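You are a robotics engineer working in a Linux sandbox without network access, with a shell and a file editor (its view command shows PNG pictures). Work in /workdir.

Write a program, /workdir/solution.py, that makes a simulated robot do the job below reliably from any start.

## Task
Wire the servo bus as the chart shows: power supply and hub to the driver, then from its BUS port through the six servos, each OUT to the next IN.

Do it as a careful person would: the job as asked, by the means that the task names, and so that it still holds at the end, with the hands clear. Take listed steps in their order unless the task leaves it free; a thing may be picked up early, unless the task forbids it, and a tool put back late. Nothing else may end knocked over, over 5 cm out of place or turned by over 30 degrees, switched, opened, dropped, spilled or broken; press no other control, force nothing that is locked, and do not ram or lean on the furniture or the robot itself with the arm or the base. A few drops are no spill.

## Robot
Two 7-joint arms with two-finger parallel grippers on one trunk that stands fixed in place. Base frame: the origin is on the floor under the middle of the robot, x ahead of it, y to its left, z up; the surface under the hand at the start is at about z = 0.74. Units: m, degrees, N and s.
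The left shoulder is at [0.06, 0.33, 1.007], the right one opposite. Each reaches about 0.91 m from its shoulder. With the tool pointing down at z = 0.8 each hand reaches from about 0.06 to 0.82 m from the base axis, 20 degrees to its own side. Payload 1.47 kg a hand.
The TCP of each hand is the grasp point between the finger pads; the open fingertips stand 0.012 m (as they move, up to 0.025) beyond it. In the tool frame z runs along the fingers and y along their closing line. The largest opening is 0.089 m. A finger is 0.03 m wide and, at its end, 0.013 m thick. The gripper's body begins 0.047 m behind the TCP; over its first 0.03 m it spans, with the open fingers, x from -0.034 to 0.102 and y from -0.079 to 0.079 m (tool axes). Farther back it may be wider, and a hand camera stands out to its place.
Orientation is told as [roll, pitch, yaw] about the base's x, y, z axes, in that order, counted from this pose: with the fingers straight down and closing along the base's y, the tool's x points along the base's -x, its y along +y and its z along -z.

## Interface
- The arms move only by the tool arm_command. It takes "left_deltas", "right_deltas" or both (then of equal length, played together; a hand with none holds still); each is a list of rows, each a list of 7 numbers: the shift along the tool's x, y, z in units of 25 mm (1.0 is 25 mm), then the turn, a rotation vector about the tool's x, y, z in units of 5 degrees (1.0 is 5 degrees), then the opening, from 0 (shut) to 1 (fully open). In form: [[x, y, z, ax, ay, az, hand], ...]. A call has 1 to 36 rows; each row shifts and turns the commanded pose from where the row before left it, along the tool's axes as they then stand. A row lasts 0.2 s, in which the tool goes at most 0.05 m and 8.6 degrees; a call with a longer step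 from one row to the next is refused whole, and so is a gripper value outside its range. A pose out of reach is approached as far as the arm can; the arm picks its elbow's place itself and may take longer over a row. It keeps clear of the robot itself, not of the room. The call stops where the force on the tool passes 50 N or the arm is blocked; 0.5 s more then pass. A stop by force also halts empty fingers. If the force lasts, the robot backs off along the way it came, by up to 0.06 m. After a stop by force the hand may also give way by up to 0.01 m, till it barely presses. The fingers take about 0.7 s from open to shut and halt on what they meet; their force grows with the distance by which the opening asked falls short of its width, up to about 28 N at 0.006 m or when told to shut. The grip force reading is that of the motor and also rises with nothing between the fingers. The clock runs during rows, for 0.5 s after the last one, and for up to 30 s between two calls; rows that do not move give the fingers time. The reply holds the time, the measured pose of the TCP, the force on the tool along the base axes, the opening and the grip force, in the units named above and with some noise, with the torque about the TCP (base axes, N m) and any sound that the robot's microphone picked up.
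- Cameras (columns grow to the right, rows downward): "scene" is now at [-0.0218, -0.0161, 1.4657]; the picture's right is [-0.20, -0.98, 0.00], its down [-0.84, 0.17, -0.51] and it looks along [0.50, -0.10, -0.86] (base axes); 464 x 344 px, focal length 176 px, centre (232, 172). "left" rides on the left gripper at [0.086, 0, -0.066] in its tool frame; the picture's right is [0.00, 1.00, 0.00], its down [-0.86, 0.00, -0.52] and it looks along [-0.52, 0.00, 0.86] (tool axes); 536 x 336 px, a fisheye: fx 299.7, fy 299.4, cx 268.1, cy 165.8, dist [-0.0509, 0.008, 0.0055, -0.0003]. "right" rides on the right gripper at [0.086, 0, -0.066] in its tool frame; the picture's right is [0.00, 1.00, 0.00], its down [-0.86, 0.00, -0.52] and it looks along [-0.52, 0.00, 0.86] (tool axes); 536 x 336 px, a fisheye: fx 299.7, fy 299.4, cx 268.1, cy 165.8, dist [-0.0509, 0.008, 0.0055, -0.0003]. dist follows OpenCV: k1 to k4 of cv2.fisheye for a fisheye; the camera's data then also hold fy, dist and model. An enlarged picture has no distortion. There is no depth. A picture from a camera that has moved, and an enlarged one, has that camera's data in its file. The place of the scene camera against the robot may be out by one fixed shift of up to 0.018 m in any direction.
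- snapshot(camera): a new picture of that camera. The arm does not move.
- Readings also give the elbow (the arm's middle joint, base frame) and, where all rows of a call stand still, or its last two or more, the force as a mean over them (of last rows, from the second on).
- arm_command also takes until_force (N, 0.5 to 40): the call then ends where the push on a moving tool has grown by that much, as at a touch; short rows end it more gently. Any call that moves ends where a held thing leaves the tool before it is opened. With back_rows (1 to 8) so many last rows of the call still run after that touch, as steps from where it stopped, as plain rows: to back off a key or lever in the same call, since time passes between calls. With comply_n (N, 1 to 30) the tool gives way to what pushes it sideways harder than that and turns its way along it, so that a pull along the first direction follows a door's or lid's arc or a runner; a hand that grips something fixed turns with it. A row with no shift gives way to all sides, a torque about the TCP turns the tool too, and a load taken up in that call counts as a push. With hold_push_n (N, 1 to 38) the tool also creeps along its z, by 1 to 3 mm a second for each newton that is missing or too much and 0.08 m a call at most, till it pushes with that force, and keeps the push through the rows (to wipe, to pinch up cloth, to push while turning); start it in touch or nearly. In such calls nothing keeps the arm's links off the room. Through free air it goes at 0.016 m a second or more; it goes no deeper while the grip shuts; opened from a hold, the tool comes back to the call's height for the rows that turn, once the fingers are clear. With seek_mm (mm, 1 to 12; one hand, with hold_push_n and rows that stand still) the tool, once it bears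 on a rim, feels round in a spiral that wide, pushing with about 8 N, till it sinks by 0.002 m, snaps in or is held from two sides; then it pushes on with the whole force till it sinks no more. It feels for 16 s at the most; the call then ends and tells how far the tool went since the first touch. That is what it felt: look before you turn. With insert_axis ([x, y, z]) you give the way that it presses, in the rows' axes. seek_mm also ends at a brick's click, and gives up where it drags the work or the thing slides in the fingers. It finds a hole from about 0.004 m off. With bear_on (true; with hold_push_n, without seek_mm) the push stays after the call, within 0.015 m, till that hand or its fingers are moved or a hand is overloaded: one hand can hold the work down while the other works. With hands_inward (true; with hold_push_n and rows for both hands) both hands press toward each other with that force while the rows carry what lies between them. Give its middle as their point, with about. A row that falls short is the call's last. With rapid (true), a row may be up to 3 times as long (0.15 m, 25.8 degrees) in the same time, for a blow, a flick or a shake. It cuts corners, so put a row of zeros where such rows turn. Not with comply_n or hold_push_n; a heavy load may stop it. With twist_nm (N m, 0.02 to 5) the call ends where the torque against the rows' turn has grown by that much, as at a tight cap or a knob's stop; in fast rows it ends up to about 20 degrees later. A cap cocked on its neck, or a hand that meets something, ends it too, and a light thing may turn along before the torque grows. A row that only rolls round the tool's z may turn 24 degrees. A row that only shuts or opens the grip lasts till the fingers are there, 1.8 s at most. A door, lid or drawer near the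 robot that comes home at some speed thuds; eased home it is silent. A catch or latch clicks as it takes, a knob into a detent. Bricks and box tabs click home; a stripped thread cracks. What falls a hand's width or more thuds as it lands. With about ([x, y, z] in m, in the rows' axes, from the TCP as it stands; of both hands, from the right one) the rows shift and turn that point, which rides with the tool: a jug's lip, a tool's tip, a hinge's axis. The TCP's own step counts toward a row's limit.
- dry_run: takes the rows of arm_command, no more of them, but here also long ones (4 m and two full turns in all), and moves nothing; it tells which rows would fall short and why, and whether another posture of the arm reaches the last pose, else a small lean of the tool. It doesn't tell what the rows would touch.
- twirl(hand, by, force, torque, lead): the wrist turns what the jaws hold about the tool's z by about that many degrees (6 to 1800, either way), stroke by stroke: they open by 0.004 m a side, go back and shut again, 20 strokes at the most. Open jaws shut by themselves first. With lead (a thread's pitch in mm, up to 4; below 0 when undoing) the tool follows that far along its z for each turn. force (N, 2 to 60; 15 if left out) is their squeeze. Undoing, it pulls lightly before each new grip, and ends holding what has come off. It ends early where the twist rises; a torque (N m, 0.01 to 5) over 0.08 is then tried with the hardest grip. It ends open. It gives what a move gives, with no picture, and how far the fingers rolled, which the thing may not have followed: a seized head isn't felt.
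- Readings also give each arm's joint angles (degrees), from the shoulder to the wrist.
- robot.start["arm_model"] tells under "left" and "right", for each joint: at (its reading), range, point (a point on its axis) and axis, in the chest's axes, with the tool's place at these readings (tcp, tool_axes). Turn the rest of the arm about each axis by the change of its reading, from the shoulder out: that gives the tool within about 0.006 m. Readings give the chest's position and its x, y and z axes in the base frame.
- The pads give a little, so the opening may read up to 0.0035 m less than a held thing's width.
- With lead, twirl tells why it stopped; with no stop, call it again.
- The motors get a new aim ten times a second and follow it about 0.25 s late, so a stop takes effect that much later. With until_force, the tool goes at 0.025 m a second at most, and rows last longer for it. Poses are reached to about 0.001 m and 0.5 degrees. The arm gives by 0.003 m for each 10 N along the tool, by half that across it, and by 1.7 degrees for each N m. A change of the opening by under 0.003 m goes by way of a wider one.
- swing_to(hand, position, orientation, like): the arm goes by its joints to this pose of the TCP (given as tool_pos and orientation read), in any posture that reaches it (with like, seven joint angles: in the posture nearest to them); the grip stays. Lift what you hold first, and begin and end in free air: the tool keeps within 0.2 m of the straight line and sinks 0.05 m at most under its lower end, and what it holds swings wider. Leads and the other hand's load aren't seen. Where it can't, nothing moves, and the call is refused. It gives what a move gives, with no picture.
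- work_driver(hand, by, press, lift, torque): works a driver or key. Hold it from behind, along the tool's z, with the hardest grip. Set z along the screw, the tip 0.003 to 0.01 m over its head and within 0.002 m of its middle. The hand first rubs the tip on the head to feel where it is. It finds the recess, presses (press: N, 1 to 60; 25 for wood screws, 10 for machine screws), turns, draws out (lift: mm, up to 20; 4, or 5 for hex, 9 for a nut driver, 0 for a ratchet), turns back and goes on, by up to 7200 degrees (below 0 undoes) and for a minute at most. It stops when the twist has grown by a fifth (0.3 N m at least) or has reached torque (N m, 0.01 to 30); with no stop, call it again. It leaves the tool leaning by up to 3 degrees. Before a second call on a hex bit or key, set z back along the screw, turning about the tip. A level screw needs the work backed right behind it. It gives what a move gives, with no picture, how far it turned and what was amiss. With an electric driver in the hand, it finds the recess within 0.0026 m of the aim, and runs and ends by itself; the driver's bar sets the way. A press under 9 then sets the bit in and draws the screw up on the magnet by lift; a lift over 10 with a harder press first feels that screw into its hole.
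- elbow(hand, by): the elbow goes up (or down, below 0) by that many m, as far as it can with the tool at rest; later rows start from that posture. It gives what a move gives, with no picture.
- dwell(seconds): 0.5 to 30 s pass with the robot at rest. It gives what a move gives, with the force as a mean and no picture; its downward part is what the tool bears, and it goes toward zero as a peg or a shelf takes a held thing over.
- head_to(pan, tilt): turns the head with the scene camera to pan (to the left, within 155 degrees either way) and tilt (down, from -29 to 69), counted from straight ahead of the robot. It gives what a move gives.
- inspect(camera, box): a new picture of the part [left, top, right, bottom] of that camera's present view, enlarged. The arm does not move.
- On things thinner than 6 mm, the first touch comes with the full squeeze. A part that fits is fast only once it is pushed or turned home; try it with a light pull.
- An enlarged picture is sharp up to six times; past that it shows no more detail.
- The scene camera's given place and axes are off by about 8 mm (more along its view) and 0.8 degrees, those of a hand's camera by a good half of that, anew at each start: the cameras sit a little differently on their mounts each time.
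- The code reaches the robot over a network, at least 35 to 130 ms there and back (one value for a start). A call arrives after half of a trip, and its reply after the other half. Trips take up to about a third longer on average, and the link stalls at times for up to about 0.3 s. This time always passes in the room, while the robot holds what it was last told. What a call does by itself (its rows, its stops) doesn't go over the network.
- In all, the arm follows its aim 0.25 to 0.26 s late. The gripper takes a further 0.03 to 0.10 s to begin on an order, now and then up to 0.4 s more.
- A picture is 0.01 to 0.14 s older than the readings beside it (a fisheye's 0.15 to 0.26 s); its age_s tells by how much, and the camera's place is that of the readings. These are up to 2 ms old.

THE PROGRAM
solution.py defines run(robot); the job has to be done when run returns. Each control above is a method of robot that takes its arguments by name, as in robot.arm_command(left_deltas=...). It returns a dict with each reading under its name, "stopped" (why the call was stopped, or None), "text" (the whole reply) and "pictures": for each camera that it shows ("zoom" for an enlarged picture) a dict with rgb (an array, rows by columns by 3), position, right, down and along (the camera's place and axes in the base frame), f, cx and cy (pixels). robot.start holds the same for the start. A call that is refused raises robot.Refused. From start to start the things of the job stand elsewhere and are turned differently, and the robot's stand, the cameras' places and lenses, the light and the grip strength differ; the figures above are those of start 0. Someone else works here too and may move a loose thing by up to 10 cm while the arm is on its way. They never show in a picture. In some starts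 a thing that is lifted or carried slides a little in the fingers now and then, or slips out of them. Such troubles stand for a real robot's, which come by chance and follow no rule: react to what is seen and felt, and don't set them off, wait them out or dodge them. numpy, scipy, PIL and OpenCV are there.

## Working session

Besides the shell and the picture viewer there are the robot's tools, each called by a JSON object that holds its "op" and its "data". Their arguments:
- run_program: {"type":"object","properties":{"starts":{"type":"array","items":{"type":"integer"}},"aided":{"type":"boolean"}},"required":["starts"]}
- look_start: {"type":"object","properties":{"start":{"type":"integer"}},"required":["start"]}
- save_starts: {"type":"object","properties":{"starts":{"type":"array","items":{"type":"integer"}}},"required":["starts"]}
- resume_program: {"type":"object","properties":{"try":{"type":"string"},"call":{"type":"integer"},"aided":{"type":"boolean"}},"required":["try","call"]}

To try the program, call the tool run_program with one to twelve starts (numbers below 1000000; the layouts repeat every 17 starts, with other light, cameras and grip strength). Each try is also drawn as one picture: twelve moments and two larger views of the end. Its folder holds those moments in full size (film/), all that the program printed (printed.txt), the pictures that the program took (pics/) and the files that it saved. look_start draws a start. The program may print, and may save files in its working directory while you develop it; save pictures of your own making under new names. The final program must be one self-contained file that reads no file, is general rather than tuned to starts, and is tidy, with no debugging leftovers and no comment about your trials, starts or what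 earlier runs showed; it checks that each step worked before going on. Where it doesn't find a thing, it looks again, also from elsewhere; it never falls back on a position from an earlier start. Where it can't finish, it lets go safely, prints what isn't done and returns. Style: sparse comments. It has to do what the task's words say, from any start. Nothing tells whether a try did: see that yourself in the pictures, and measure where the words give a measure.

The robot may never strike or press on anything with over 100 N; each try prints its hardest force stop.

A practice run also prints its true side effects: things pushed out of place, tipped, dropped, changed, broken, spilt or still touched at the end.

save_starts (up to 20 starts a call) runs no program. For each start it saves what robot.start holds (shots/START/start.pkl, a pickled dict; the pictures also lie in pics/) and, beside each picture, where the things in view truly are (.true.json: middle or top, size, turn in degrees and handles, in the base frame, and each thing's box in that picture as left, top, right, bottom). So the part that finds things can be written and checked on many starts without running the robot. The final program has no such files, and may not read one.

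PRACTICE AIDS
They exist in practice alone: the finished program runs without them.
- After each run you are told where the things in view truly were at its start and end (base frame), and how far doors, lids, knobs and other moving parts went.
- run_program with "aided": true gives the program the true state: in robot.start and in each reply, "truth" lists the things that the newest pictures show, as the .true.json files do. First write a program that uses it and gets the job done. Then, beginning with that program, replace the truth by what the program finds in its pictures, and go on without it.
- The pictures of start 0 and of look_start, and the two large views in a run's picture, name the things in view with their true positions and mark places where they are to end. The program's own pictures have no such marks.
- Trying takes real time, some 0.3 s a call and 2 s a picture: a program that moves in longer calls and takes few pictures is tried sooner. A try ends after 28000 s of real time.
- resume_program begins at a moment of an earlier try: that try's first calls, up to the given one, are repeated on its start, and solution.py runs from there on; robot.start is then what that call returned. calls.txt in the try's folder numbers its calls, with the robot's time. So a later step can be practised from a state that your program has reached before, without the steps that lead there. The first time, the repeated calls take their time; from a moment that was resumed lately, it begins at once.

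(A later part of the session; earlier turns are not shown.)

```bash
cd /workdir; cat src/e_job.py
```

```text
HOVER = 0.10
STAND_OFF = 0.010
LOW_CARRY = 0.024
HIGH_CARRY = PORT_HEIGHT + 0.02
CROSS_LIMIT = 0.22


def demands(hand, stops):
    """How far these poses take the hand across the middle, and its least and greatest turn outward."""
    turns = [SIDE[hand] * np.degrees(np.arctan2(-R[1, 0], -R[0, 0])) for _, R in stops]
    return max(-SIDE[hand] * p[1] for p, _ in stops), min(turns), max(turns)


def effort(hand, stops):
    across, least, _ = demands(hand, stops)
    return int(across > 0.1) + int(across > 0.15) + int(least < -50)


def grasp_pose(plug, pitch, tips):
    """The tool's pose round a plug, with the pads just behind the body's front and their lowest corner at height `tips`."""
    s, c = np.sin(np.radians(-pitch)), np.cos(np.radians(pitch))
    heading = euler(0, 0, plug.yaw)
    p = plug.p + heading[:, 0] * (0.008 - FINGER_REACH * s - 0.015 * c)
    p[2] = tips + FINGER_REACH * c + 0.015 * abs(s)
    return p, tool_axes(0, pitch, plug.yaw)


class Hold:
    """How a plug sits in the tool frame."""

    def __init__(self, plug, pose):
        self.kind, self.p, self.R = plug.kind, pose[1].T @ (plug.p - pose[0]), pose[1].T @ plug.R

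    def plug(self, pose):
        return Plug(self.kind, pose[0] + pose[1] @ self.p, pose[1] @ self.R)

    def pose(self, tip, yaw=0.0):
        """The tool's pose that puts the level plug's tip there."""
        pitch = np.clip(-Plug(self.kind, self.p, DOWN @ self.R).tilt, -30, 3)
        R = tool_axes(0, pitch, yaw)
        return tip - self.plug((np.zeros(3), R)).tip, R


class Job:
    def __init__(self, robot):
        self.rig, self.rail, self.bench, self.active = Rig(robot), None, None, None
        self.view, self.earlier, self.misses = None, [], []
        self.sounds_known = self.uncrossings = self.searches = 0

    # Moving about

    def rest(self, hand, wound=1):
        return np.array([0.36, 0.40 * SIDE[hand], 1.10]), tool_axes(yaw=10 * wound * SIDE[hand])

    def wound(self, hand):
        return 1 if self.rig.state[hand + "_joint angles"][6] < 0 else -1

    def route(self, hand, p, R):
        """Up, across and down."""
        (here, axes), level = self.rig.aim[hand], self.rail.table + HOVER
        stops = [(np.r_[here[:2], level], axes)] if here[2] < level - 0.002 else []
        return stops + ([(np.r_[p[:2], level], R)] if p[2] < level - 0.002 else []) + [(p, R)]

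    def park(self, hand):
        joint = self.rig.state[hand + "_joint angles"][6]
        yaw = self.rig.state[hand + "_orientation"][2]
        wound = self.wound(hand) if abs(joint) > 90 or abs(yaw) < 30 else np.sign(yaw * SIDE[hand])
        if not self.go(hand, *self.rest(hand, wound)):
            self.rig.move(hand, *self.rest(hand, wound), until_force=8)
        if self.active == hand:
            self.active = None

    def use(self, hand):
        if self.active not in (None, hand):
            self.park(self.active)
        self.active = hand

    def rewind(self, hand, wound):
        self.park(hand)
        self.active = hand
        p, _ = self.rest(hand)
        try:
            self.rig.call("swing_to", hand=hand, position=p.tolist(), orientation=[0, 0, 10 * wound * SIDE[hand]], like=POSTURES[wound])
        except self.rig.robot.Refused:
            return
        self.rig.aim[hand] = self.rig.pose(hand)
        note("rewound", hand, wound, self.rig.state[hand + "_joint angles"])  #dbg

    def ready(self, hand, stops):
        """Whether the hand can go through these poses and up again, if need be from another posture."""
        across, least, most = demands(hand, stops)
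        if across > CROSS_LIMIT:
            return False
        self.use(hand)
        contorted = (np.abs(self.rig.state[hand + "_joint angles"][:3]) > [150, 75, 150]).any()
        suited = not contorted and (least > -50 if self.wound(hand) > 0 else least < -30)
        p, R = stops[-1]
        rise = (np.r_[p[:2], max(p[2], self.rail.table + HOVER + 0.01)], R)
        postures = [-1, 1] if least < -50 else [1] if most > 40 else [1, -1]
        for wound in [None, *postures] if suited else postures:
            if wound:
                self.rewind(hand, wound)
            if self.rig.reaches(hand, [*self.route(hand, *stops[0]), *stops[1:], rise]):
                return True
        return False

    def go(self, hand, p, R, **options):
        return self.rig.follow({hand: self.route(hand, p, R)}, **options)

    def hands_for(self, y):
        first = self.active if self.active and SIDE[self.active] * y > -0.04 else "left" if y > 0 else "right"
        return sorted(HANDS, key=lambda h: h != first)

    # Finding the rail

    def driver_guesses(self):
        """Rough places of the driver, from each camera and then with the head turned."""
        for camera in ("scene", *HANDS):
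            yield find_driver(self.rig.snapshot(camera))
        for pan, tilt in ((0, 50), (25, 50), (-25, 50), (0, 35), (0, 65)):
            self.rig.call("head_to", pan=pan, tilt=tilt)
            yield find_driver(self.rig.snapshot("scene"))

    def close_in(self, guess):
        """Looks down on the driver till it lies where it is expected, and then at its ports."""
        for _ in range(3):
            self.rail = Rail(self.rig, guess)
            guess = find_driver(self.overview(guess[1], "left").picture)
            note("guess", self.rail.origin * 1000, "->", None if guess is None else guess * 1000)  #dbg
            if guess is None:
                return False
            if np.linalg.norm(guess - self.rail.origin) < 0.03:
                self.rail = Rail(self.rig, guess)
                return self.calibrate("left", "driver USB", 95)
        return False

    def find_rail(self):
        rig = self.rig
        rig.width = dict.fromkeys(HANDS, FULL_OPEN)
        rig.follow({h: [self.rest(h, self.wound(h))] for h in HANDS})
        for guess in self.driver_guesses():
            if guess is not None:
                if self.close_in(guess):
                    break
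                self.park("left")
        else:
            raise Trouble("the driver was not found")
        self.feel_table("left")
        name = min((n for n in PORTS if n.startswith("servo")), key=lambda n: abs(self.rail.port(n)[1] + 0.2))
        if not (self.calibrate("right", name, 60) or self.calibrate("right", name, 80)):
            raise Trouble("the servos' ports were not found")
        self.bench = Bench(self.rail)

    def calibrate(self, hand, name, half):
        """Looks at one device's ports from several sides; goes close only once they were seen."""
        rig, rail, seen = self.rig, self.rail, 0
        views = [(-20, 0, -0.08, 0.10, 0.028), (-35, 25, -0.07, 0.08, 0.018), (-30, -20, -0.07, 0.08, 0.012),
                 (-3, -15, -0.055, 0.09, 0.012), (-8, 30, -0.06, 0.09, 0.008), (-20, 0, -0.055, 0.04, 0.005)]
        for index, (pitch, yaw, x, z, span) in enumerate(views):
            if seen < index - 2:
                return False
            names = rail.group(name)
            target = np.mean([rail.port(n) for n in names], 0)
            poses = [(target - R @ [x, 0, z], R) for R in (tool_axes(0, pitch, k * yaw * SIDE[hand]) for k in (1, 0.5, 0, -0.6))]
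            self.use(hand)
            pose = next((pose for pose in poses if rig.reaches(hand, [pose])), None)
            if pose is None and not seen and self.ready(hand, poses[:1]):
                pose = poses[0]
            if pose and rig.move(hand, *pose, settle=5):
                seen += rail.observe(hand, rig.zoom(hand, target, half), names, span if seen else 0.028)
        return seen >= 4

    def feel_table(self, hand):
        rig, rail = self.rig, self.rail
        board = self.overview(rail.port("hub USB")[1], hand)
        room = cv2.distanceTransform(((board.clutter < 0.5) & board.on_table).astype(np.uint8), cv2.DIST_L2, 3) * board.res
        score = np.minimum(room, 0.05) - 0.1 * np.linalg.norm((board.grid - rail.port("hub USB") + 0.12 * AHEAD)[..., :2], axis=-1)
        score[board.grid[..., 0] > rail.origin[0] - 0.07] = -1
        spot = board.grid[np.unravel_index(score.argmax(), score.shape)]
        rig.width[hand] = 0.015
        above = (np.r_[spot[:2], rail.table + FINGER_REACH + 0.012], tool_axes())
        if self.ready(hand, [above]) and self.go(hand, *above, settle=4):
            if not rig.shift(hand, -0.02 * UP, step=0.001, until_force=3):
                level = rig.pose(hand)[0][2] - FINGER_REACH + 0.0001 * max(rig.force(hand)[2], 0)
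                note("table", level, rail.table)  #dbg
                if abs(level - rail.table) < 0.0035:
                    rail.felt = level
                    rail.fit()

    # Looking at the leads

    def overview(self, y, hand=None, back=0.0):
        rig, rail = self.rig, self.rail
        for hand in 2 * ([hand] if hand else self.hands_for(y)):
            rig.width[hand] = FULL_OPEN
            for pitch, aside in ((16, 0), (12, 0), (8, 0.02), (4, 0.04), (0, 0.07), (-4, 0.1)):
                R = tool_axes(0, pitch, 0)
                eye = np.array([rail.origin[0] - 0.215 - back - 0.004 * (16 - pitch), y + aside * SIDE[hand], rail.table + 0.355])
                p = eye - R @ rig.lens[hand][1]
                if rig.stretch(hand, p, R) < FULL_STRETCH:
                    break
            if self.ready(hand, [(p, R)]) and self.go(hand, p, R, settle=3):
                face = rail.origin[0]
                return Board(rig.snapshot(hand), rail, [face - 0.36, y - 0.27], [face + 0.03, y + 0.27], 0.001, rig.fingers(hand))
        raise Trouble("no hand gets a view of the leads")

    def survey(self, link, y=None, back=0.0):
        """Looks at the leads before this link's ports, or elsewhere along the rail; traces the link before it too."""
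        links = LINKS[max(LINKS.index(link) - 1, 0):LINKS.index(link) + 2]
        view = Survey(self.bench, self.overview(self.bench.middle(link) if y is None else y, back=back), links, self.earlier)
        self.earlier = view.loose
        return view

    # Handling a plug

    def carry_route(self, start, hold, goal, height):
        level = self.rail.table + height
        p, R = hold.pose(goal.tip, goal.yaw)
        return [(start[0] + UP * (level - hold.plug(start).p[2]), start[1]), (p + UP * (level - goal.tip[2]), R), (p, R)]

    def before_port(self, name):
        plug = self.bench.in_port(name)
        return Plug(plug.kind, plug.p - (NOSES[plug.kind][0] + STAND_OFF) * AHEAD, plug.R, port=name)

    def plan(self, plug, goal):
        """A hand and a pitch with which the plug can be taken and brought to the goal."""
        rig, rail, options = self.rig, self.rail, []
        for hand in self.hands_for((plug.p[1] + 2 * goal.p[1]) / 3):
            for pitch in (0, -4, -8, -12, -16):
                p, R = grasp_pose(plug, pitch, plug.p[2] - 0.003)
                hold = Hold(plug, (p, R))
                stops = [(np.r_[p[:2], rail.table + HOVER], R), (p, R), *self.carry_route((p, R), hold, goal, HIGH_CARRY)]
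                if goal.port:
                    stops.append(hold.pose(rail.port(goal.port) + 0.012 * AHEAD))
                clearance = min(rail.clearance(*s, BODIES[plug.kind][0] + 0.009) for s in stops[:3])
                if max(rig.stretch(hand, *s) for s in stops) < FULL_STRETCH and clearance > 0.0005:
                    options.append((hand, pitch, stops))
                    break
        options.sort(key=lambda o: (self.misses.count((o[0], goal.port)), effort(o[0], o[2]) + (o[1] < -8)))
        return next(((hand, pitch) for hand, pitch, stops in options if self.ready(hand, stops)), None)

    def close_look(self, hand, plug):
        rig = self.rig
        picture = rig.zoom(hand, plug.p, 75)
        board = Board(picture, self.rail, plug.p - 0.055, plug.p + 0.055, 0.0004, rig.fingers(hand))
        found = board.match(plug.kind, board.maps_without(plug.kind), plug.p, 0.01, plug.yaw + np.arange(-16, 17, 4))
        fitted = refine(picture, found, [0.0015, 0.001, 0.0015, 6, 6, 3])
        note("close", found.p * 1000, found.yaw, found.score, "fit", (fitted.p - found.p) * 1000, np.degrees(rotvec_of(found.R.T @ fitted.R)), fitted.score, "covered", covered(picture, fitted), "beside", board.beside(fitted))  #dbg
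        debug_fit(picture, fitted)  #dbg
        return (fitted, board) if found.score > 0.5 else (None, board)

    def land(self, hand, p, R, slack):
        """Lowers the fingers to a pose, or to within `slack` of it."""
        rig, above = self.rig, p + 0.014 * UP
        if rig.aim[hand][0][2] < above[2] + 0.01 or rig.move(hand, above, R, step=0.005, settle=0, until_force=3.5):
            rig.move(hand, p, R, step=0.002, until_force=3.5)
        off = rig.pose(hand)[0] - p
        landed = np.linalg.norm(off[:2]) < 0.005 and off[2] < slack
        if landed and rig.state["stopped"]:
            rig.shift(hand, 0.001 * UP)
        return landed

    def come_down(self, hand, p, R, slack):
        self.rig.move(hand, np.r_[p[:2], self.rail.table + HOVER - 0.008], R, settle=1)
        return self.land(hand, p, R, slack)

    def shove(self, hand, plug, p, R, slack, landings, short):
        """Lands further back or ahead and slides up to the plug, or to `short` ahead of it, shoving aside what lies by it.
        Returns the plug as it then lies."""
        rig, ahead = self.rig, euler(0, 0, plug.yaw)[:, 0]
        for offset in landings:
            q = p + offset * ahead
            if self.rail.clearance(q, R, rig.width[hand]) > 0.002:
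                note("LAND", (q - p) @ ahead)  #dbg
                above = rig.aim[hand][0] + 0.01 * UP
                rig.follow({hand: [(above, R), (np.r_[q[:2], above[2]], R)]}, step=0.005, settle=0, until_force=4)
                if self.land(hand, q, R, slack):
                    break
        else:
            return None
        p = p + np.clip(offset, 0, short) * ahead
        for _ in range(3):
            if not rig.move(hand, np.r_[p[:2], rig.aim[hand][0][2]], R, step=0.004, settle=3, until_force=4):
                break
            picture = rig.zoom(hand, plug.p, 55)
            seen = max((refine(picture, Plug(plug.kind, plug.point(x), plug.R), [0.001, 0.002, 0.002, 2, 2, 4], flanks=0.0)
                        for x in (-0.005, 0, 0.005)), key=lambda fit: fit.score)
            moved = ahead * (ahead @ (picture.at_height(picture.project(seen.p), plug.p[2]) - plug.p))
            note("shoved", moved @ ahead * 1000, seen.score)  #dbg
            debug_fit(picture, seen)  #dbg
            p, plug = p + moved, Plug(plug.kind, plug.p + moved, plug.R)
            if seen.score < 0.68 or np.linalg.norm(moved) > 0.008:
                break
            if np.linalg.norm(moved) < (0.008 if short else 0.0015):
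                return plug
        return None

    def clasp(self, hand, plug):
        """Shuts the fingers on the plug. Returns how it sits in the hand."""
        rig = self.rig
        rig.grip(hand, 0.0)
        if not self.holding(hand, plug.kind):
            rig.grip(hand, min(rig.opening(hand) + 0.006, 0.03))
< truncated lines 306-431 >
... until_force=4)
        self.let_go(hand)

    def put_down(self, hand, hold, goal, height=HIGH_CARRY):
        rig = self.rig
        if rig.opening(hand) > 0.006 and not self.carry(hand, hold, goal, height) and rig.opening(hand) > 0.006:
            self.ease(hand)
            return self.set_down(hand)
        self.let_go(hand)

    def ease(self, hand):
        """Gives way to a cable that pulls at the hand."""
        rig = self.rig
        for _ in range(3):
            pull = rig.force(hand) * [1, 1, 0]
            p, R = rig.pose(hand)
            p = p + 0.012 * unit(pull)
            if np.linalg.norm(pull) < 1.5 or self.rail.clearance(p, R, rig.opening(hand)) < 0.012:
                break
            note("EASE", pull)  #dbg
            rig.move(hand, p, R, step=0.005, settle=3, until_force=3)

    def withdraw(self, hand):
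        """A little back and then straight up, so that no cable stays hooked on a finger."""
        rig, level = self.rig, self.rail.table + HOVER + 0.01
        p, R = rig.pose(hand)
        if p[2] < level - 0.015 and self.rail.clearance(p, R, rig.opening(hand)) < 0.01:
            rig.move(hand, p - 0.003 * AHEAD, step=0.003, settle=1)
        for _ in range(4):
            p = rig.aim[hand][0]
            if p[2] > level - 0.015 or rig.move(hand, np.r_[p[:2], level], step=0.005, until_force=4):
                break
            if rig.state["stopped"]:
                note("HOOKED")  #dbg
                self.ease(hand)
                if rig.pose(hand)[0][2] > self.rail.table + PORT_HEIGHT + FINGER_REACH + 0.01:
                    rig.grip(hand, 0.008)

    def tow(self, view, plug):
        """Pinches the plug's cable where there is room and draws the plug clear along the table."""
        rig, rail = self.rig, self.rail
        for piece, pull in view.towing_moves(plug)[:8]:
            options = []
            for hand, pitch in itertools.product(self.hands_for(piece.p[1]), (0, -10)):
                p, R = grasp_pose(piece, pitch, rail.table)
                stops = [(np.r_[p[:2], rail.table + 0.075], R), (p, R), (p + 0.003 * UP, R), (p + np.r_[pull, 0.003], R)]
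                if max(rig.stretch(hand, *s) for s in stops) < FULL_STRETCH and min(rail.clearance(*s, 0.016) for s in stops) > 0.001:
                    options.append((hand, stops))
            for hand, stops in sorted(options, key=lambda o: effort(*o)):
                if self.ready(hand, stops):
                    note("=== tow", plug.p * 1000, plug.yaw, "at", piece.p * 1000, piece.yaw, "by", pull * 1000)  #dbg
                    self.bench.tried.append(piece)
                    self.drag(hand, stops)
                    return True
        return False

    def drag(self, hand, stops):
        rig, (above, (p, R), *way) = self.rig, stops
        rig.width[hand] = 0.016
        if self.go(hand, *above, settle=2):
            rig.move(hand, p - 0.002 * UP, R, step=0.004, until_force=3)
        if np.linalg.norm(rig.pose(hand)[0] - p) < 0.005:
            rig.grip(hand, 0.0)
            if 0.001 < rig.opening(hand) < 0.009 and not rig.follow({hand: way}, step=0.005, until_force=3):
                rig.shift(hand, 0.015 * unit(way[0][0] - rig.aim[hand][0]), step=0.005, until_force=3)
            rig.grip(hand, 0.014)
        self.withdraw(hand)

    def bring(self, view, plug, goal):
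        """Takes the plug to a spot or into a port. One that cannot be taken is towed clear instead."""
        bench, tries = self.bench, self.bench.tries(plug)
        note("=== plug", plug.p * 1000, plug.yaw, "->", goal.port or goal.p * 1000, "trapped", view.trapped(plug), "tries", tries)  #dbg
        for other in view.loose:
            if np.linalg.norm(other.p - plug.p) < 0.025 and bench.tries(other) < tries and not view.trapped(other):
                return self.bring(view, other, view.free_spot(other))
        towing = tries % 3 != 2 if view.trapped(plug) else tries % 2
        if not (towing and self.tow(view, plug)):
            for place in () if bench.blocked(plug) else view.stages(plug, goal):
                plan = self.plan(plug, place)
                if plan:
                    if place is not goal: note("=== stage", place.p * 1000, place.yaw)  #dbg
                    self.pick_and_place(view, plug, place, *plan)
                    break
            else:
                if not towing:
                    self.tow(view, plug)
        bench.tried.append(plug)

    def pick_and_place(self, view, plug, goal, hand, pitch):
        hold = self.take(hand, view, plug, pitch, plug.crossed and not goal.port)
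        if not hold: note("FAIL take")  #dbg
        if hold and not goal.port:
            way = np.linspace(plug.p, goal.p, 20)
            self.put_down(hand, hold, goal, LOW_CARRY if view.board.read(view.wired, way, 1.0).min() > 0.03 else HIGH_CARRY)
        elif hold and self.carry(hand, hold, goal) and self.insert(hand, hold, goal.port):
            self.bench.seated.add(goal.port)
            self.bench.tested.add(goal.port)
            self.let_go(hand)
        elif hold:
            note("FAIL insert")  #dbg
            self.misses.append((hand, goal.port))
            self.put_down(hand, hold, view.free_spot(plug))
        self.withdraw(hand)

    # Checking the plugs in their ports

    def look_at_seats(self, names):
        """The plug that sits in each of one device's ports, None for an empty port."""
        rig, rail, found = self.rig, self.rail, {}
        middle = np.mean([rail.port(n) for n in names], 0)
        for hand, pitch in itertools.product(self.hands_for(middle[1]), (0, -10, -20)):
            pose = (np.r_[middle[0] - 0.04, middle[1], rail.table + HOVER + 0.005], tool_axes(0, pitch, 0))
            if len(found) == len(names) or rig.stretch(hand, *pose) > FULL_STRETCH or not self.ready(hand, [pose]):
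                continue
            rig.width[hand] = FULL_OPEN
            self.go(hand, *pose, settle=4)
            picture = rig.zoom(hand, middle - 0.015 * AHEAD, int(50 + 1800 * abs(rail.port(names[0])[1] - middle[1])))
            for name in set(names) - set(found):
                plug = plug_in_port(picture, self.bench.in_port(name))
                rim = peak(rim_scores(picture, PORTS[name][0], rail.port(name), 0.002, 1e-4), 1e-4)[1]
                if plug:
                    plug.p = picture.at_height(picture.project(plug.point(0.011)), rail.port(name)[2]) - 0.011 * plug.R[:, 0]
                if plug and plug.score > 0.65 or rim > 0.5:
                    found[name] = plug if plug and plug.score > 0.65 else None
                note("seat", name, *(((self.bench.in_port(name).p - plug.p) * 1000, "yaw", plug.yaw, "tilt", plug.tilt, "score", plug.score) if plug else ()), "rim", rim)  #dbg
                debug_fit(picture, plug or self.bench.in_port(name), name)  #dbg
        return {n: found.get(n, self.bench.in_port(n)) for n in names}

    def grip_seated(self, plug):
        """Grips a plug in its port, the further back the more it sits askew."""
        place = Plug(plug.kind, plug.point(-0.018 * abs(plug.R[1, 0])), euler(0, 0, plug.yaw))
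        plan = self.plan(place, self.before_port(plug.port))
        if not plan:
            return None, None
        hand, pitch = plan
        self.rig.width[hand] = BODIES[plug.kind][0] + 0.005
        p, R = grasp_pose(place, pitch, plug.p[2] - 0.002)
        self.go(hand, np.r_[p[:2], self.rail.table + HOVER], R)
        hold = self.come_down(hand, p, R, 0.003) and self.clasp(hand, Plug(plug.kind, plug.p, place.R))
        if not hold:
            self.withdraw(hand)
        return hand, hold

    def lay_aside(self, hand, hold, name):
        plug = self.bench.in_port(name)
        self.bench.seated.discard(name)
        aside = 0.0 if any(name == link[0] for link in LINKS) else -0.03
        self.put_down(hand, hold, Plug(plug.kind, np.r_[plug.p[:2] + [-0.14, aside], self.rail.table + 0.006], plug.R))
        self.withdraw(hand)

    def reseat(self, plug):
        note("=== reseat", plug.port)  #dbg
        port = self.rail.port(plug.port)
        hand, hold = self.grip_seated(plug)
        if not hold:
            return
        out = np.clip(self.depth(hand, hold, port), 0.001, 0.006)
        self.rig.move(hand, *hold.pose(port + (NOSES[plug.kind][0] - out) * AHEAD), step=0.001, until_force=10)
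        if not (self.push_home(hand, hold, port, seek=False) or self.stands_pull(hand, hold, port)):
            self.back_out(hand, hold, port)
            if not self.insert(hand, hold, plug.port):
                return self.lay_aside(hand, hold, plug.port)
        self.let_go(hand)
        self.withdraw(hand)
        self.bench.tested.add(plug.port)

    def check_seats(self):
        """Looks at every plug that was seated; pushes loose ones home, and forgets those that are gone."""
        bench = self.bench
        if self.rig.heard("pop", self.sounds_known):
            bench.tested.clear()
        self.sounds_known = len(self.rig.sounds)
        groups = {tuple(n for n in self.rail.group(name) if n in bench.seated) for name in bench.seated}
        for names in sorted(groups, key=lambda g: -PORTS[g[0]][1]):
            for _ in range(3):
                plugs = self.look_at_seats(names)
                bench.seated -= {n for n in names if not plugs[n]}
                loose = [p for p in plugs.values() if p and not bench.home(p)]
                for plug in loose:
                    self.reseat(plug)
                names = [p.port for p in loose if p.port in bench.seated]
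                if not names:
                    break

    # Wiring

    def confirm(self, link):
        """Follows the cable from one of the link's ports to the other. A plug of the wrong lead is pulled out again."""
        bench, against = self.bench, 0
        after = LINKS[min(LINKS.index(link) + 1, len(LINKS) - 1)]
        middle = bench.middle(link)
        for y, back in (((middle + 2 * bench.middle(after)) / 3, 0), (middle + 0.06, 0.02), (middle - 0.06, -0.03)):
            self.view = self.survey(link, y, back)
            if self.view.joined(link):
                return True
            against += any(p.mate and p.doubt < 0.3 for p in map(self.view.fixed.get, link))
        note("=== unconfirmed", link, against)  #dbg
        return against < 2

    def clear(self, view, link, inside):
        """Moves a plug out of the link's way. Looks for its mate first, so as not to cross their cable."""
        _, plug, spot = min((view.clearing_move(p, link, inside) for p in inside), key=lambda move: move[0])
        if not plug.mate:
            closer = self.survey(link, plug.p[1])
            same = [p for p in closer.loose if p.kind == plug.kind and p.mate and np.linalg.norm(p.p - plug.p) < 0.008]
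            note("=== second look", plug.p * 1000, len(same))  #dbg
            if same:
                view, (_, plug, spot) = closer, closer.clearing_move(same[0], link, same + closer.intruders(link))
        self.bring(view, plug, spot)

    def uncross(self, view, lead):
        """Takes one plug over to its own side; they take turns, as only the upper one comes free."""
        self.uncrossings += 1
        plug = lead[self.uncrossings % 2]
        note("=== uncross", self.uncrossings)  #dbg
        self.bring(view, plug, view.free_spot(plug))

    def step(self, link, shuffling):
        """One move toward wiring this link."""
        bench = self.bench
        view, self.view = self.view or self.survey(link), None
        lead = view.lead_for(link)
        inside = [p for p in view.intruders(link, lead or ()) if bench.tries(p) < 3 and (lead or p.kind != kind_of(link))]
        if inside and shuffling:
            return self.clear(view, link, inside)
        for aside in (0.06, -0.12, 0.28, -0.36, 0.52, -0.6, 0.76):
            y = bench.middle(link) + aside
            if not lead and bench.middle(LINKS[-1]) - 0.13 < y < bench.middle(LINKS[0]) + 0.2:
                view = self.survey(link, y, 0.04)
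                lead = view.lead_for(link)
        if not lead:
            self.searches += 1
            if self.searches > 5:
                raise Trouble(f"no lead was found for {link[0]} to {link[1]}")
            return self.check_seats()
        if len(lead) == 1:
            return self.bring(view, lead[0], self.before_port(next(n for n in link if n not in bench.seated)))
        stuck = [p for p in lead if view.trapped(p)]
        if stuck and shuffling:
            return self.bring(view, stuck[0], view.free_spot(stuck[0]))
        if lead[0].crossed and self.uncrossings < 6:
            return self.uncross(view, lead)
        first = view.first_plug(lead, link)
        if not first and shuffling:
            return self.bring(view, lead[1], view.staging_spot(lead[1], link))
        plug, name = first or (lead[0], link[0])
        self.bring(view, plug, self.before_port(name))

    def wire(self, link):
        bench, self.uncrossings, self.searches = self.bench, 0, 0
        for move in range(24):
            missing = [n for n in link if n not in bench.seated]
            self.step(link, shuffling=move < 12)
            if self.rig.heard("pop", self.sounds_known):
                self.check_seats()
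            if link in bench.wired():
                if self.confirm(link):
                    return
                self.view = None
                hand, hold = self.grip_seated(bench.in_port(missing[0]))
                if hold:
                    self.back_out(hand, hold, self.rail.port(missing[0]))
                    self.lay_aside(hand, hold, missing[0])
        raise Trouble(f"{link[0]} to {link[1]} could not be plugged in")

    def wire_all(self):
        for _ in range(len(LINKS) + 6):
            todo = [link for link in LINKS if link not in self.bench.wired()]
            if not todo:
                self.check_seats()
                if len(self.bench.wired()) == len(LINKS):
                    return
            else:
                if LINKS[LINKS.index(todo[0]):] != todo:
                    self.view = None
                self.wire(todo[0])

    def finish(self):
        """Sets down whatever is held and takes both hands away."""
        self.view = None
        for hand in sorted(HANDS, key=lambda h: h != self.active) if self.rail else ():
            if self.rig.width[hand] == 0:
                self.set_down(hand)
            self.withdraw(hand)
            self.park(hand)


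def run(robot):
    job = Job(robot)
    for _ in range(2):
        try:
            if not job.bench:
                job.find_rail()
            job.wire_all()
            break
        except Exception as trouble:
            note(_tb.format_exc())  #dbg
            print(f"Interrupted: {trouble}.")
        finally:
            job.finish()
    for link in LINKS:
        if not job.bench or link not in job.bench.wired():
            print(f"Not wired: {link[0]} to {link[1]}.")
```

```bash
cd /workdir; sed -n 300,435p src/e_job.py
```

```text
    def clasp(self, hand, plug):
        """Shuts the fingers on the plug. Returns how it sits in the hand."""
        rig = self.rig
        rig.grip(hand, 0.0)
        if not self.holding(hand, plug.kind):
            rig.grip(hand, min(rig.opening(hand) + 0.006, 0.03))
            return None
        p, R = rig.pose(hand)
        level = Plug(plug.kind, plug.p - R[:, 1] * (R[:, 1] @ (plug.p - p)), euler(0, plug.tilt, rig.state[hand + "_orientation"][2]))
        return Hold(level, (p, R))

    def take(self, hand, view, plug, pitch, tangled):
        """Looks at a loose plug from close by and grips it, with no other cable between the fingers.
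        A tangled one may be gripped by its front end."""
        rig, rail = self.rig, self.rail
        rig.width[hand] = 0.026
        p, R = grasp_pose(plug, pitch, rail.table)
        if not self.go(hand, np.r_[p[:2], rail.table + HOVER], R, settle=3):
            return None
        plug, board = self.close_look(hand, plug)
        if plug is None or self.bench.blocked(plug):
            return None
        if (covered(board.picture, plug) > 0.03 or plug.score < 0.65) and self.bench.tries(plug) < 2:
            return None
        plug.R = plug.R @ euler(0, -2.5, 0)
        pitch += max(plug.tilt, -12) if plug.tilt < -6 else 0
        width, low = BODIES[plug.kind][0], grasp_pose(plug, pitch, rail.table + 0.003)
        gap = next((g for g in (0.005, 0.0035, 0.0025) if board.beside(plug, g) < 8 and rail.clearance(*low, width + 2 * g) > 0), None)
        rig.width[hand], tips = width + 2 * (gap or 0.0035), 0.003 if gap else 0.0048
        p, R = grasp_pose(plug, pitch, rail.table + tips)
        if not self.come_down(hand, p, R, 0.0075 - tips):
            plug = self.shove(hand, plug, p, R, 0.0075 - tips, view.landings(plug, board, tangled), 0.018 * tangled)
        hold = plug and self.clasp(hand, plug)
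        if hold and plug.tip[0] > rail.origin[0] - 0.014:
            rig.shift(hand, (rail.origin[0] - 0.016 - plug.tip[0]) * AHEAD, step=0.004, until_force=4)
        if hold and gap != 0.005:
            rig.shift(hand, 0.016 * UP, step=0.005, until_force=4)
            hold, good, _ = self.check_hold(hand, hold)
            if not good:
                self.set_down(hand)
                return None
        return hold

    def holding(self, hand, kind):
        return -0.0025 < self.rig.opening(hand) - BODIES[kind][0] < 0.0015

    def carry(self, hand, hold, goal, height=HIGH_CARRY):
        """Brings the plug to the goal, or until its cable catches on something."""
        rig = self.rig
        *across, last = self.carry_route(rig.aim[hand], hold, goal, height)
        if not rig.follow({hand: across}, step=0.005, settle=0, until_force=4):
            return False
        return rig.move(hand, *last, step=0.005, settle=3, until_force=4) or not goal.port

    def check_hold(self, hand, hold):
        """How the plug really sits in the hand, and whether it is held alone."""
        rig = self.rig
        expected = hold.plug(rig.pose(hand))
        picture = rig.zoom(hand, expected.point(0.005), 55)
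        plug = refine(picture, expected, [0.001, 0.001, 0.003, 0.5, 7, 0.5], flanks=0.0)
        note("hold", hold.p * 1000, "->", Hold(plug, rig.pose(hand)).p * 1000, "tilt", expected.tilt, plug.tilt, plug.score, "covered", covered(picture, plug))  #dbg
        debug_fit(picture, plug)  #dbg
        good = self.holding(hand, hold.kind) and plug.score > 0.55 and covered(picture, plug) < 0.08
        return Hold(plug, rig.pose(hand)), good, picture

    def depth(self, hand, hold, port):
        """How far the plug still is from the bottom of the port."""
        return NOSES[hold.kind][0] - (hold.plug(self.rig.pose(hand)).tip - port)[0]

    def push_home(self, hand, hold, port, seek):
        """Pushes the plug into the port. Returns whether it snapped."""
        rig, since = self.rig, len(self.rig.sounds)
        rig.shift(hand, (self.depth(hand, hold, port) + 0.012) * AHEAD, step=0.002, until_force=15)
        note("pushed", (hold.plug(rig.pose(hand)).tip - port) * 1000, "of", NOSES[hold.kind][0] * 1000)  #dbg
        if not rig.heard("snap", since) and (seek or self.depth(hand, hold, port) < 0.004):
            rig.call("arm_command", **{hand + "_deltas": [[0.0] * 7] * 3}, hold_push_n=16, seek_mm=4,
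                     insert_axis=(rig.pose(hand)[1].T @ AHEAD).tolist())
            rig.aim[hand] = rig.pose(hand)
            note("sought", (hold.plug(rig.pose(hand)).tip - port) * 1000, rig.state["stopped"])  #dbg
        return rig.heard("snap", since)

    def stands_pull(self, hand, hold, port):
        rig, since = self.rig, len(self.rig.sounds)
        if self.depth(hand, hold, port) > 0.0015:
            return False
        rig.move(hand, rig.pose(hand)[0] - 0.006 * AHEAD, step=0.0005, until_force=5)
        note("pulled", self.depth(hand, hold, port) * 1000, rig.state["stopped"])  #dbg
        return bool(rig.state["stopped"]) and self.depth(hand, hold, port) < 0.0015 and not rig.heard("pop", since)

    def back_out(self, hand, hold, port):
        way = NOSES[hold.kind][0] - self.depth(hand, hold, port) + STAND_OFF
        self.rig.shift(hand, -way * AHEAD, step=0.003, settle=3, until_force=25)

    def sight(self, hand, hold, name):
        """How the plug sits in the hand, None if badly, and where the port's rim is. Steps back if the plug hides the rim."""
        port = self.rail.port(name)
        for look in range(3):
            if look:
                self.rig.shift(hand, -0.005 * AHEAD, step=0.005, settle=3, until_force=8)
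            hold, good, picture = self.check_hold(hand, hold)
            offset, sure = peak(rim_scores(picture, hold.kind, port, 0.0035, 1e-4), 1e-4)
            note("rim", offset * 1000, sure)  #dbg
            if sure > 0.45 or not good:
                return hold if good else None, port + offset
        return hold, port

    def insert(self, hand, hold, name):
        """Brings the plug from before its port home."""
        rig = self.rig
        for attempt in range(3):
            hold, port = self.sight(hand, hold, name)
            if not hold:
                break
            p, R = hold.pose(port - 0.004 * AHEAD)
            rig.move(hand, p + 0.5 * (rig.aim[hand][0] - rig.pose(hand)[0]), R, step=0.004, settle=1, until_force=8)
            if self.push_home(hand, hold, port, seek=attempt > 0) or attempt == 2 and self.stands_pull(hand, hold, port):
                return True
            self.back_out(hand, hold, port)
            rig.move(hand, *hold.pose(port - STAND_OFF * AHEAD), step=0.005, settle=3, until_force=8)
        return False

    def let_go(self, hand):
        """Opens a little, and further if the plug turns and stays pinched."""
        rig = self.rig
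        for _ in range(4):
            rig.grip(hand, min(rig.opening(hand) + 0.004, FULL_OPEN))
            if rig.opening(hand) < rig.width[hand] + 0.0015:
                break

    def set_down(self, hand):
        rig = self.rig
        rig.move(hand, np.r_[rig.aim[hand][0][:2], self.rail.table + FINGER_REACH + 0.003], step=0.005, until_force=4)
        self.let_go(hand)

    def put_down(self, hand, hold, goal, height=HIGH_CARRY):
        rig = self.rig
```

```bash
cd /workdir; cat src/d_layout.py
```

```text
LOOP_DEPTHS = {"power": 0.145, "usb": 0.165, "servo": 0.125}


def relu(x):
    return np.maximum(x, 0)


def kind_of(link):
    return PORTS[link[0]][0]


class Bench:
    """What is known of the wiring so far."""

    def __init__(self, rail):
        self.rail, self.seated, self.tested, self.loops, self.tried = rail, set(), set(), {}, []

    def wired(self):
        return [link for link in LINKS if self.seated.issuperset(link)]

    def in_port(self, name):
        return Plug(PORTS[name][0], self.rail.port(name) - AHEAD * BODY_LENGTH / 2, np.eye(3), 1.0, name)

    def home(self, plug):
        """Whether a plug seen in its port sits straight and fully in."""
        gap = (self.in_port(plug.port).p - plug.p)[0]
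        return abs(plug.yaw) < 5 and gap < (0.0035 if plug.port in self.tested else 0.002)

    def middle(self, link):
        return float(np.mean([self.rail.port(n)[1] for n in link]))

    def loop(self, link):
        """The outline of the link's lead: as seen, or else as it is likely to hang."""
        a, b = (self.rail.port(n)[:2] for n in link)
        if link in self.loops and link in self.wired():
            return np.vstack([a, b, self.loops[link]])
        t = np.linspace(0.01, np.pi - 0.01, 20)[:, None]
        depth = 0.03 + (LOOP_DEPTHS[kind_of(link)] - 0.03) * np.sin(t) ** 0.7
        return np.vstack([a, b, (a + b) / 2 + (a - b) / 2 * np.cos(t) - [1, 0] * depth])

    def overhang(self, plug, names, length=0.036):
        """The distance from the fingers round this plug to what stands `length` out of these ports."""
        if not names:
            return np.inf
        points = np.array([self.rail.port(n) - d * AHEAD for n in names for d in np.linspace(0, length, 12)])
        x, y, _ = ((points - plug.p) @ euler(0, 0, plug.yaw)).T
        return float(np.hypot(relu(abs(x + 0.007) - 0.015), relu(abs(y) - 0.033)).min() - 0.007)

    def blocked(self, plug):
        return self.overhang(plug, self.seated) < 0.001

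    def tries(self, plug):
        return sum(plug.kind == t.kind and plug.lies_as(t, 0.008) for t in self.tried)


class Survey:
    """What one overview shows, and which move is best on it."""

    def __init__(self, bench, board, links, earlier):
        self.bench, self.board, self.face = bench, board, bench.rail.origin[0]
        self.fixed = {n: bench.in_port(n) for link in links for n in link if n in bench.seated}
        self.loose = []
        for kind in BODIES:
            missing = sum(n not in bench.seated for link in LINKS for n in link if kind_of(link) == kind)
            plugs = board.plugs(kind, [bench.in_port(n) for n in bench.seated]) if missing else []
            plugs = sorted(plugs, key=lambda p: 0.04 * bench.tries(p) - p.score)[:missing]
            ends = [p for p in self.fixed.values() if p.kind == kind] + plugs
            board.pair(ends, earlier)
            if kind != "servo" and len(ends) == 2 and not ends[0].mate and min(p.score for p in ends) > 0.56:
                for a, b in (ends, ends[::-1]):
                    a.mate, a.side = b, 1 if a.p[1] > b.p[1] else -1
            self.loose += [p for p in plugs if p.mate or p.score > 0.62]
        for link in links:
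            if self.joined(link) and len(self.fixed[link[0]].path) > 30:
                bench.loops[link] = self.raised(self.fixed[link[0]])
        self.wired = board.outside([bench.loop(link) for link in bench.wired()])
        spots = board.grid[::12, ::12, :2].reshape(-1, 2)
        depth, along = self.face - spots[:, 0], spots[:, 1] - bench.rail.origin[1]
        self.spots = spots[(depth > 0.04) & (depth < 0.21) & (along < 0.3) & (along > -0.66)]
        debug_board(self)  #dbg

    def joined(self, link):
        return all(n in self.fixed for n in link) and self.fixed[link[0]].mate is self.fixed[link[1]]

    def raised(self, plug):
        """A wired lead's path, allowing for how high it hangs."""
        eye, sag = self.board.picture.position, 0.008 if plug.kind == "servo" else 0.028
        rise = PORT_HEIGHT - 0.006 - sag * np.sin(np.linspace(0, np.pi, len(plug.path)))[:, None] ** 2
        return plug.path + (eye[:2] - plug.path) * rise / (eye[2] - self.board.z)

    def margin(self, plug, field):
        return float(self.board.read(field, np.array([plug.point(x) for x in (-0.022, -0.008, 0.006, 0.018)]), 1.0).min())

    def trapped(self, plug):
        """Whether the plug cannot be lifted without taking a plugged-in cable along."""
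        if self.bench.blocked(plug) or self.margin(plug, self.wired) < 0.008:
            return True
        hanging = [self.raised(p)[:len(p.path) - 15] for p in self.fixed.values() if p.mate and not p.mate.port]
        return any(np.linalg.norm(path - plug.point(x)[:2], axis=1).min() < 0.011 for path in hanging for x in (-0.018, -0.005, 0.008))

    def landings(self, plug, board, tangled):
        """Where else along the plug the fingers may come down, first where least lies in their way."""
        offsets = (0.010, 0.018, 0.026, 0.036) if tangled else (-0.012, -0.022, -0.032, 0.014, 0.026)
        places = {d: Plug(plug.kind, plug.point(d), plug.R) for d in offsets}
        free = [d for d, place in places.items() if not self.trapped(place)]
        return sorted(free, key=lambda d: board.beside(places[d], 0.0035) + 1000 * abs(d))[:3]

    def intruders(self, link, lead=()):
        zone = self.board.outside([self.bench.loop(link)])
        return [p for p in self.loose if p not in lead and (self.margin(p, zone) < 0.02 or self.bench.overhang(p, link, 0.045) < 0.002)]

    def awkward(self, plug):
        return (0.04 * self.trapped(plug) + 0.02 * self.bench.tries(plug) + 0.0001 * min(self.board.beside(plug), 150)
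                + 0.1 * min(covered(self.board.picture, plug), 0.2))

    def lead_for(self, link):
        """The loose plugs that are to go into this link's ports, the left one first."""
        bench = self.bench
        for name in link:
            if name in bench.seated:
                mate = self.fixed[name].mate
                return (mate,) if mate and not mate.port else None
        inside, options = self.intruders(link), []
        for plug in self.loose:
            if plug.kind == kind_of(link) and plug.mate and not plug.mate.port and plug.side > 0:
                lead = (plug, plug.mate)
                way = np.mean([np.linalg.norm(p.p - bench.in_port(n).p) for p, n in zip(lead, link)])
                left = (plug.p[1] + plug.mate.p[1]) / 2 - bench.middle(link)
                cost = 0.2 * way - 0.25 * min(left, 0.05) + 0.1 * plug.doubt + sum(self.awkward(p) - 0.03 * (p in inside) for p in lead)
                options.append((cost, lead))
        return min(options, key=lambda o: o[0])[1] if options else None

    def first_plug(self, lead, link):
        """The plug and port to begin with, such that the other plug stays free; None if the lead lies badly for both."""
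        options = []
        for (plug, name), mate in zip(zip(lead, link), lead[::-1]):
            port = self.bench.in_port(name).p
            apart = np.linalg.norm((mate.p - port)[:2])
            place = port + (mate.p - port) * min(1, (0.62 * CABLES[plug.kind] + 0.02) / apart)
            place[0] += 0.15 * relu(min(port[0] - plug.p[0], port[0] - place[0]))
            after = Plug(plug.kind, place, mate.R)
            if (abs(plug.p[1] - port[1]) < 0.25 and plug.side * (port[1] - place[1]) > 0.02 and self.bench.overhang(after, [name]) > 0.002
                    and self.margin(after, self.wired) > (0.02 if plug.side > 0 else 0.055)):
                crowd = relu(0.05 - self.board.read(self.room(plug), place[None] - [0, 0.02 * plug.side, 0], 1.0)[0])
                options.append((self.awkward(plug) + 0.5 * crowd + 0.005 * (plug.side < 0), plug, name))
        return min(options, key=lambda o: o[0])[1:] if options else None

    def room(self, plug):
        """Each cell's distance from everything but this plug's lead."""
        board = self.board
        clutter = (((board.clutter > 0.4) | ~board.seen) & (board.grid[..., 0] > self.face - 0.275)).astype(np.uint8)
        clutter[:, [0, -1]] = 1
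        for p in filter(None, (plug, plug.mate)):
            for line, width in ((board.flatten(np.array([p.point(-TAIL), p.tip])), 20), (p.path, 9)):
                cv2.polylines(clutter, [board.cells(line)[:, ::-1].astype(np.int32)], False, 0, width)
        return cv2.distanceTransform(1 - clutter, cv2.DIST_L2, 3) * board.res

    def spot_costs(self, plug, links):
        """What it costs to lay the plug at each spot, which should be clear of these links' loops."""
        read, spots, room = self.board.read, self.spots, self.room(plug)
        zone = self.board.outside([self.bench.loop(link) for link in links])
        travel = np.linalg.norm(spots - plug.p[:2], axis=1)
        way = plug.p[:2] + np.linspace(0.1, 1, 40)[:, None, None] * (spots - plug.p[:2])
        behind = spots - np.linspace(0.03, 0.11, 12)[:, None, None] * [1, 0]
        clear = np.minimum(read(zone, spots + [0.018, 0], 1.0), read(zone, spots - [0.02, 0], 1.0))
        return (0.003 + 0.04 * travel + relu(0.03 - read(room, spots - [0.005, 0])) + 0.02 * (read(room, behind) < 0.006).mean(0)
                + 0.4 * travel * (read(room, way) < 0.005).mean(0) + 5 * relu(np.where(spots[:, 0] > self.face - 0.08, 0.05, 0.03) - clear))

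    def lying_at(self, plug, spot):
        return Plug(plug.kind, np.r_[spot, self.bench.rail.table + BODIES[plug.kind][1] / 2], np.eye(3))

    def free_spot(self, plug, near=None):
        costs = self.spot_costs(plug, self.bench.wired()) + (self.spots[:, 0] > self.face - 0.075)
        if near:
            costs += 0.1 * abs(self.spots[:, 1] - near.p[1])
        if plug.mate:
            apart = self.spots - plug.mate.p[:2]
            costs += relu(np.linalg.norm(apart, axis=1) - 0.65 * CABLES[plug.kind]) + relu(0.045 - plug.side * apart[:, 1])
        return self.lying_at(plug, self.spots[costs.argmin()])

    def stages(self, plug, goal):
        """The goal, and then places on the way there, in case no hand can make the whole move."""
        yield goal
        for spot, yaw in ((self.free_spot(plug, goal), 0), (self.free_spot(plug), 0), (self.free_spot(plug), plug.yaw / 2)):
            if np.linalg.norm(spot.p - plug.p) > 0.03 or abs(yaw - plug.yaw) > 20:
                yield Plug(plug.kind, spot.p, euler(0, 0, yaw))

    def staging_spot(self, plug, link):
        """Where the lead's right plug should lie while its left one is plugged in."""
        x, y = self.spots.T
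        way = np.linalg.norm(self.spots - plug.p[:2], axis=1)
        aside = y - self.bench.rail.port(link[1])[1] + 0.015
        costs = (self.spot_costs(plug, self.bench.wired()) + 0.3 * abs(aside) + (x > self.face - 0.08)
                 + 0.5 * (way > 0.12) * relu(x - self.face + 0.165) + relu(way - 0.45) + relu(y - plug.mate.p[1] + 0.045))
        return self.lying_at(plug, self.spots[costs.argmin()])

    def clearing_move(self, plug, link, inside):
        """The cost of laying this plug's lead clear of the link's loop, and the plug and spot to begin with."""
        bench = self.bench
        later = [other for other in LINKS[LINKS.index(link) + 1:] if kind_of(other) == plug.kind] or [link]
        links = bench.wired() + LINKS[:max(LINKS.index(later[0]), LINKS.index(link) + 1)]
        lead = sorted([plug] + [plug.mate] * bool(plug.mate and not plug.mate.port), key=lambda p: -p.side)
        places, costs = [], []
        for p in lead:
            goal = bench.middle(later[0]) - 0.025 + 0.024 * p.side
            places.append(np.vstack([p.p[:2], self.spots]))
            costs.append(np.r_[1.0 * (p in inside), self.spot_costs(p, links)] + 0.03 * abs(places[-1][:, 1] - goal))
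        if len(lead) == 1:
            k = 1 + costs[0][1:].argmin()
            return costs[0][k] + 0.03 + self.awkward(plug), plug, self.lying_at(plug, places[0][k])
        apart = places[0][:, None] - places[1]
        total = (costs[0][:, None] + costs[1] + 5 * relu(0.042 - apart[..., 1]) + 0.05 * relu(apart[..., 1] - 0.06)
                 + 0.03 * abs(apart[..., 0]) + 5 * relu(np.linalg.norm(apart, axis=2) - 0.55 * CABLES[plug.kind]))
        total[0, 0] = np.inf
        i, j = np.unravel_index(total.argmin(), total.shape)
        moves = [(min(apart[a, b, 1], 0.05) - self.awkward(lead[n]), lead[n], places[n][k])
                 for n, k, a, b in ((0, i, i, 0), (1, j, 0, j)) if k]
        _, first, spot = max(moves, key=lambda m: m[0])
        return total[i, j] + self.awkward(first), first, self.lying_at(first, spot)

    def towing_moves(self, plug):
        """Pieces of the plug's cable that can be pinched, the best first, each with the pull that frees the plug."""
        board, bench, path, options = self.board, self.bench, plug.path, []
        lengths = np.linalg.norm(self.spots - plug.p[:2], axis=1)
        costs = self.spot_costs(plug, bench.wired()) + (lengths < 0.04) + (self.spots[:, 0] > self.face - 0.075)
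        for i in range(3, min(len(path) - 3, 36)):
            away = unit(path[i + 3] - path[i - 3])
            if away @ plug.R[:2, 0] > 0.4:
                break
            R = euler(0, 0, (np.degrees(np.arctan2(away[1], away[0])) + 90) % 180 - 90)
            piece = Plug(plug.kind, np.r_[path[i], board.z] + 0.007 * R[:, 0], R)
            pulls = self.spots - plug.p[:2]
            total = costs + (0.01 + 0.002 * i) * (1 - unit(pulls) @ away) + relu(self.face - 0.28 - path[i, 0] - pulls[:, 0])
            if plug.mate and plug.mate.port:
                free = CABLES[plug.kind] - 0.004 * i - 0.05
                total += 3 * relu(np.linalg.norm(path[i] + pulls - plug.mate.point(-TAIL - 0.03)[:2], axis=1) - free)
            crowd = board.area(board.clutter, piece, (-0.024, 0.010), (0.0045, 0.018))
            cost = (0.0002 * crowd + 0.0005 * i + 0.00005 * abs(piece.yaw) + 0.03 * bench.tries(piece)
                    + 3 * relu(0.02 - self.margin(piece, self.wired)))
            if not bench.blocked(piece):
                options.append((cost + total.min(), piece, pulls[total.argmin()]))
        return [o[1:] for o in sorted(options, key=lambda o: o[0])]
```

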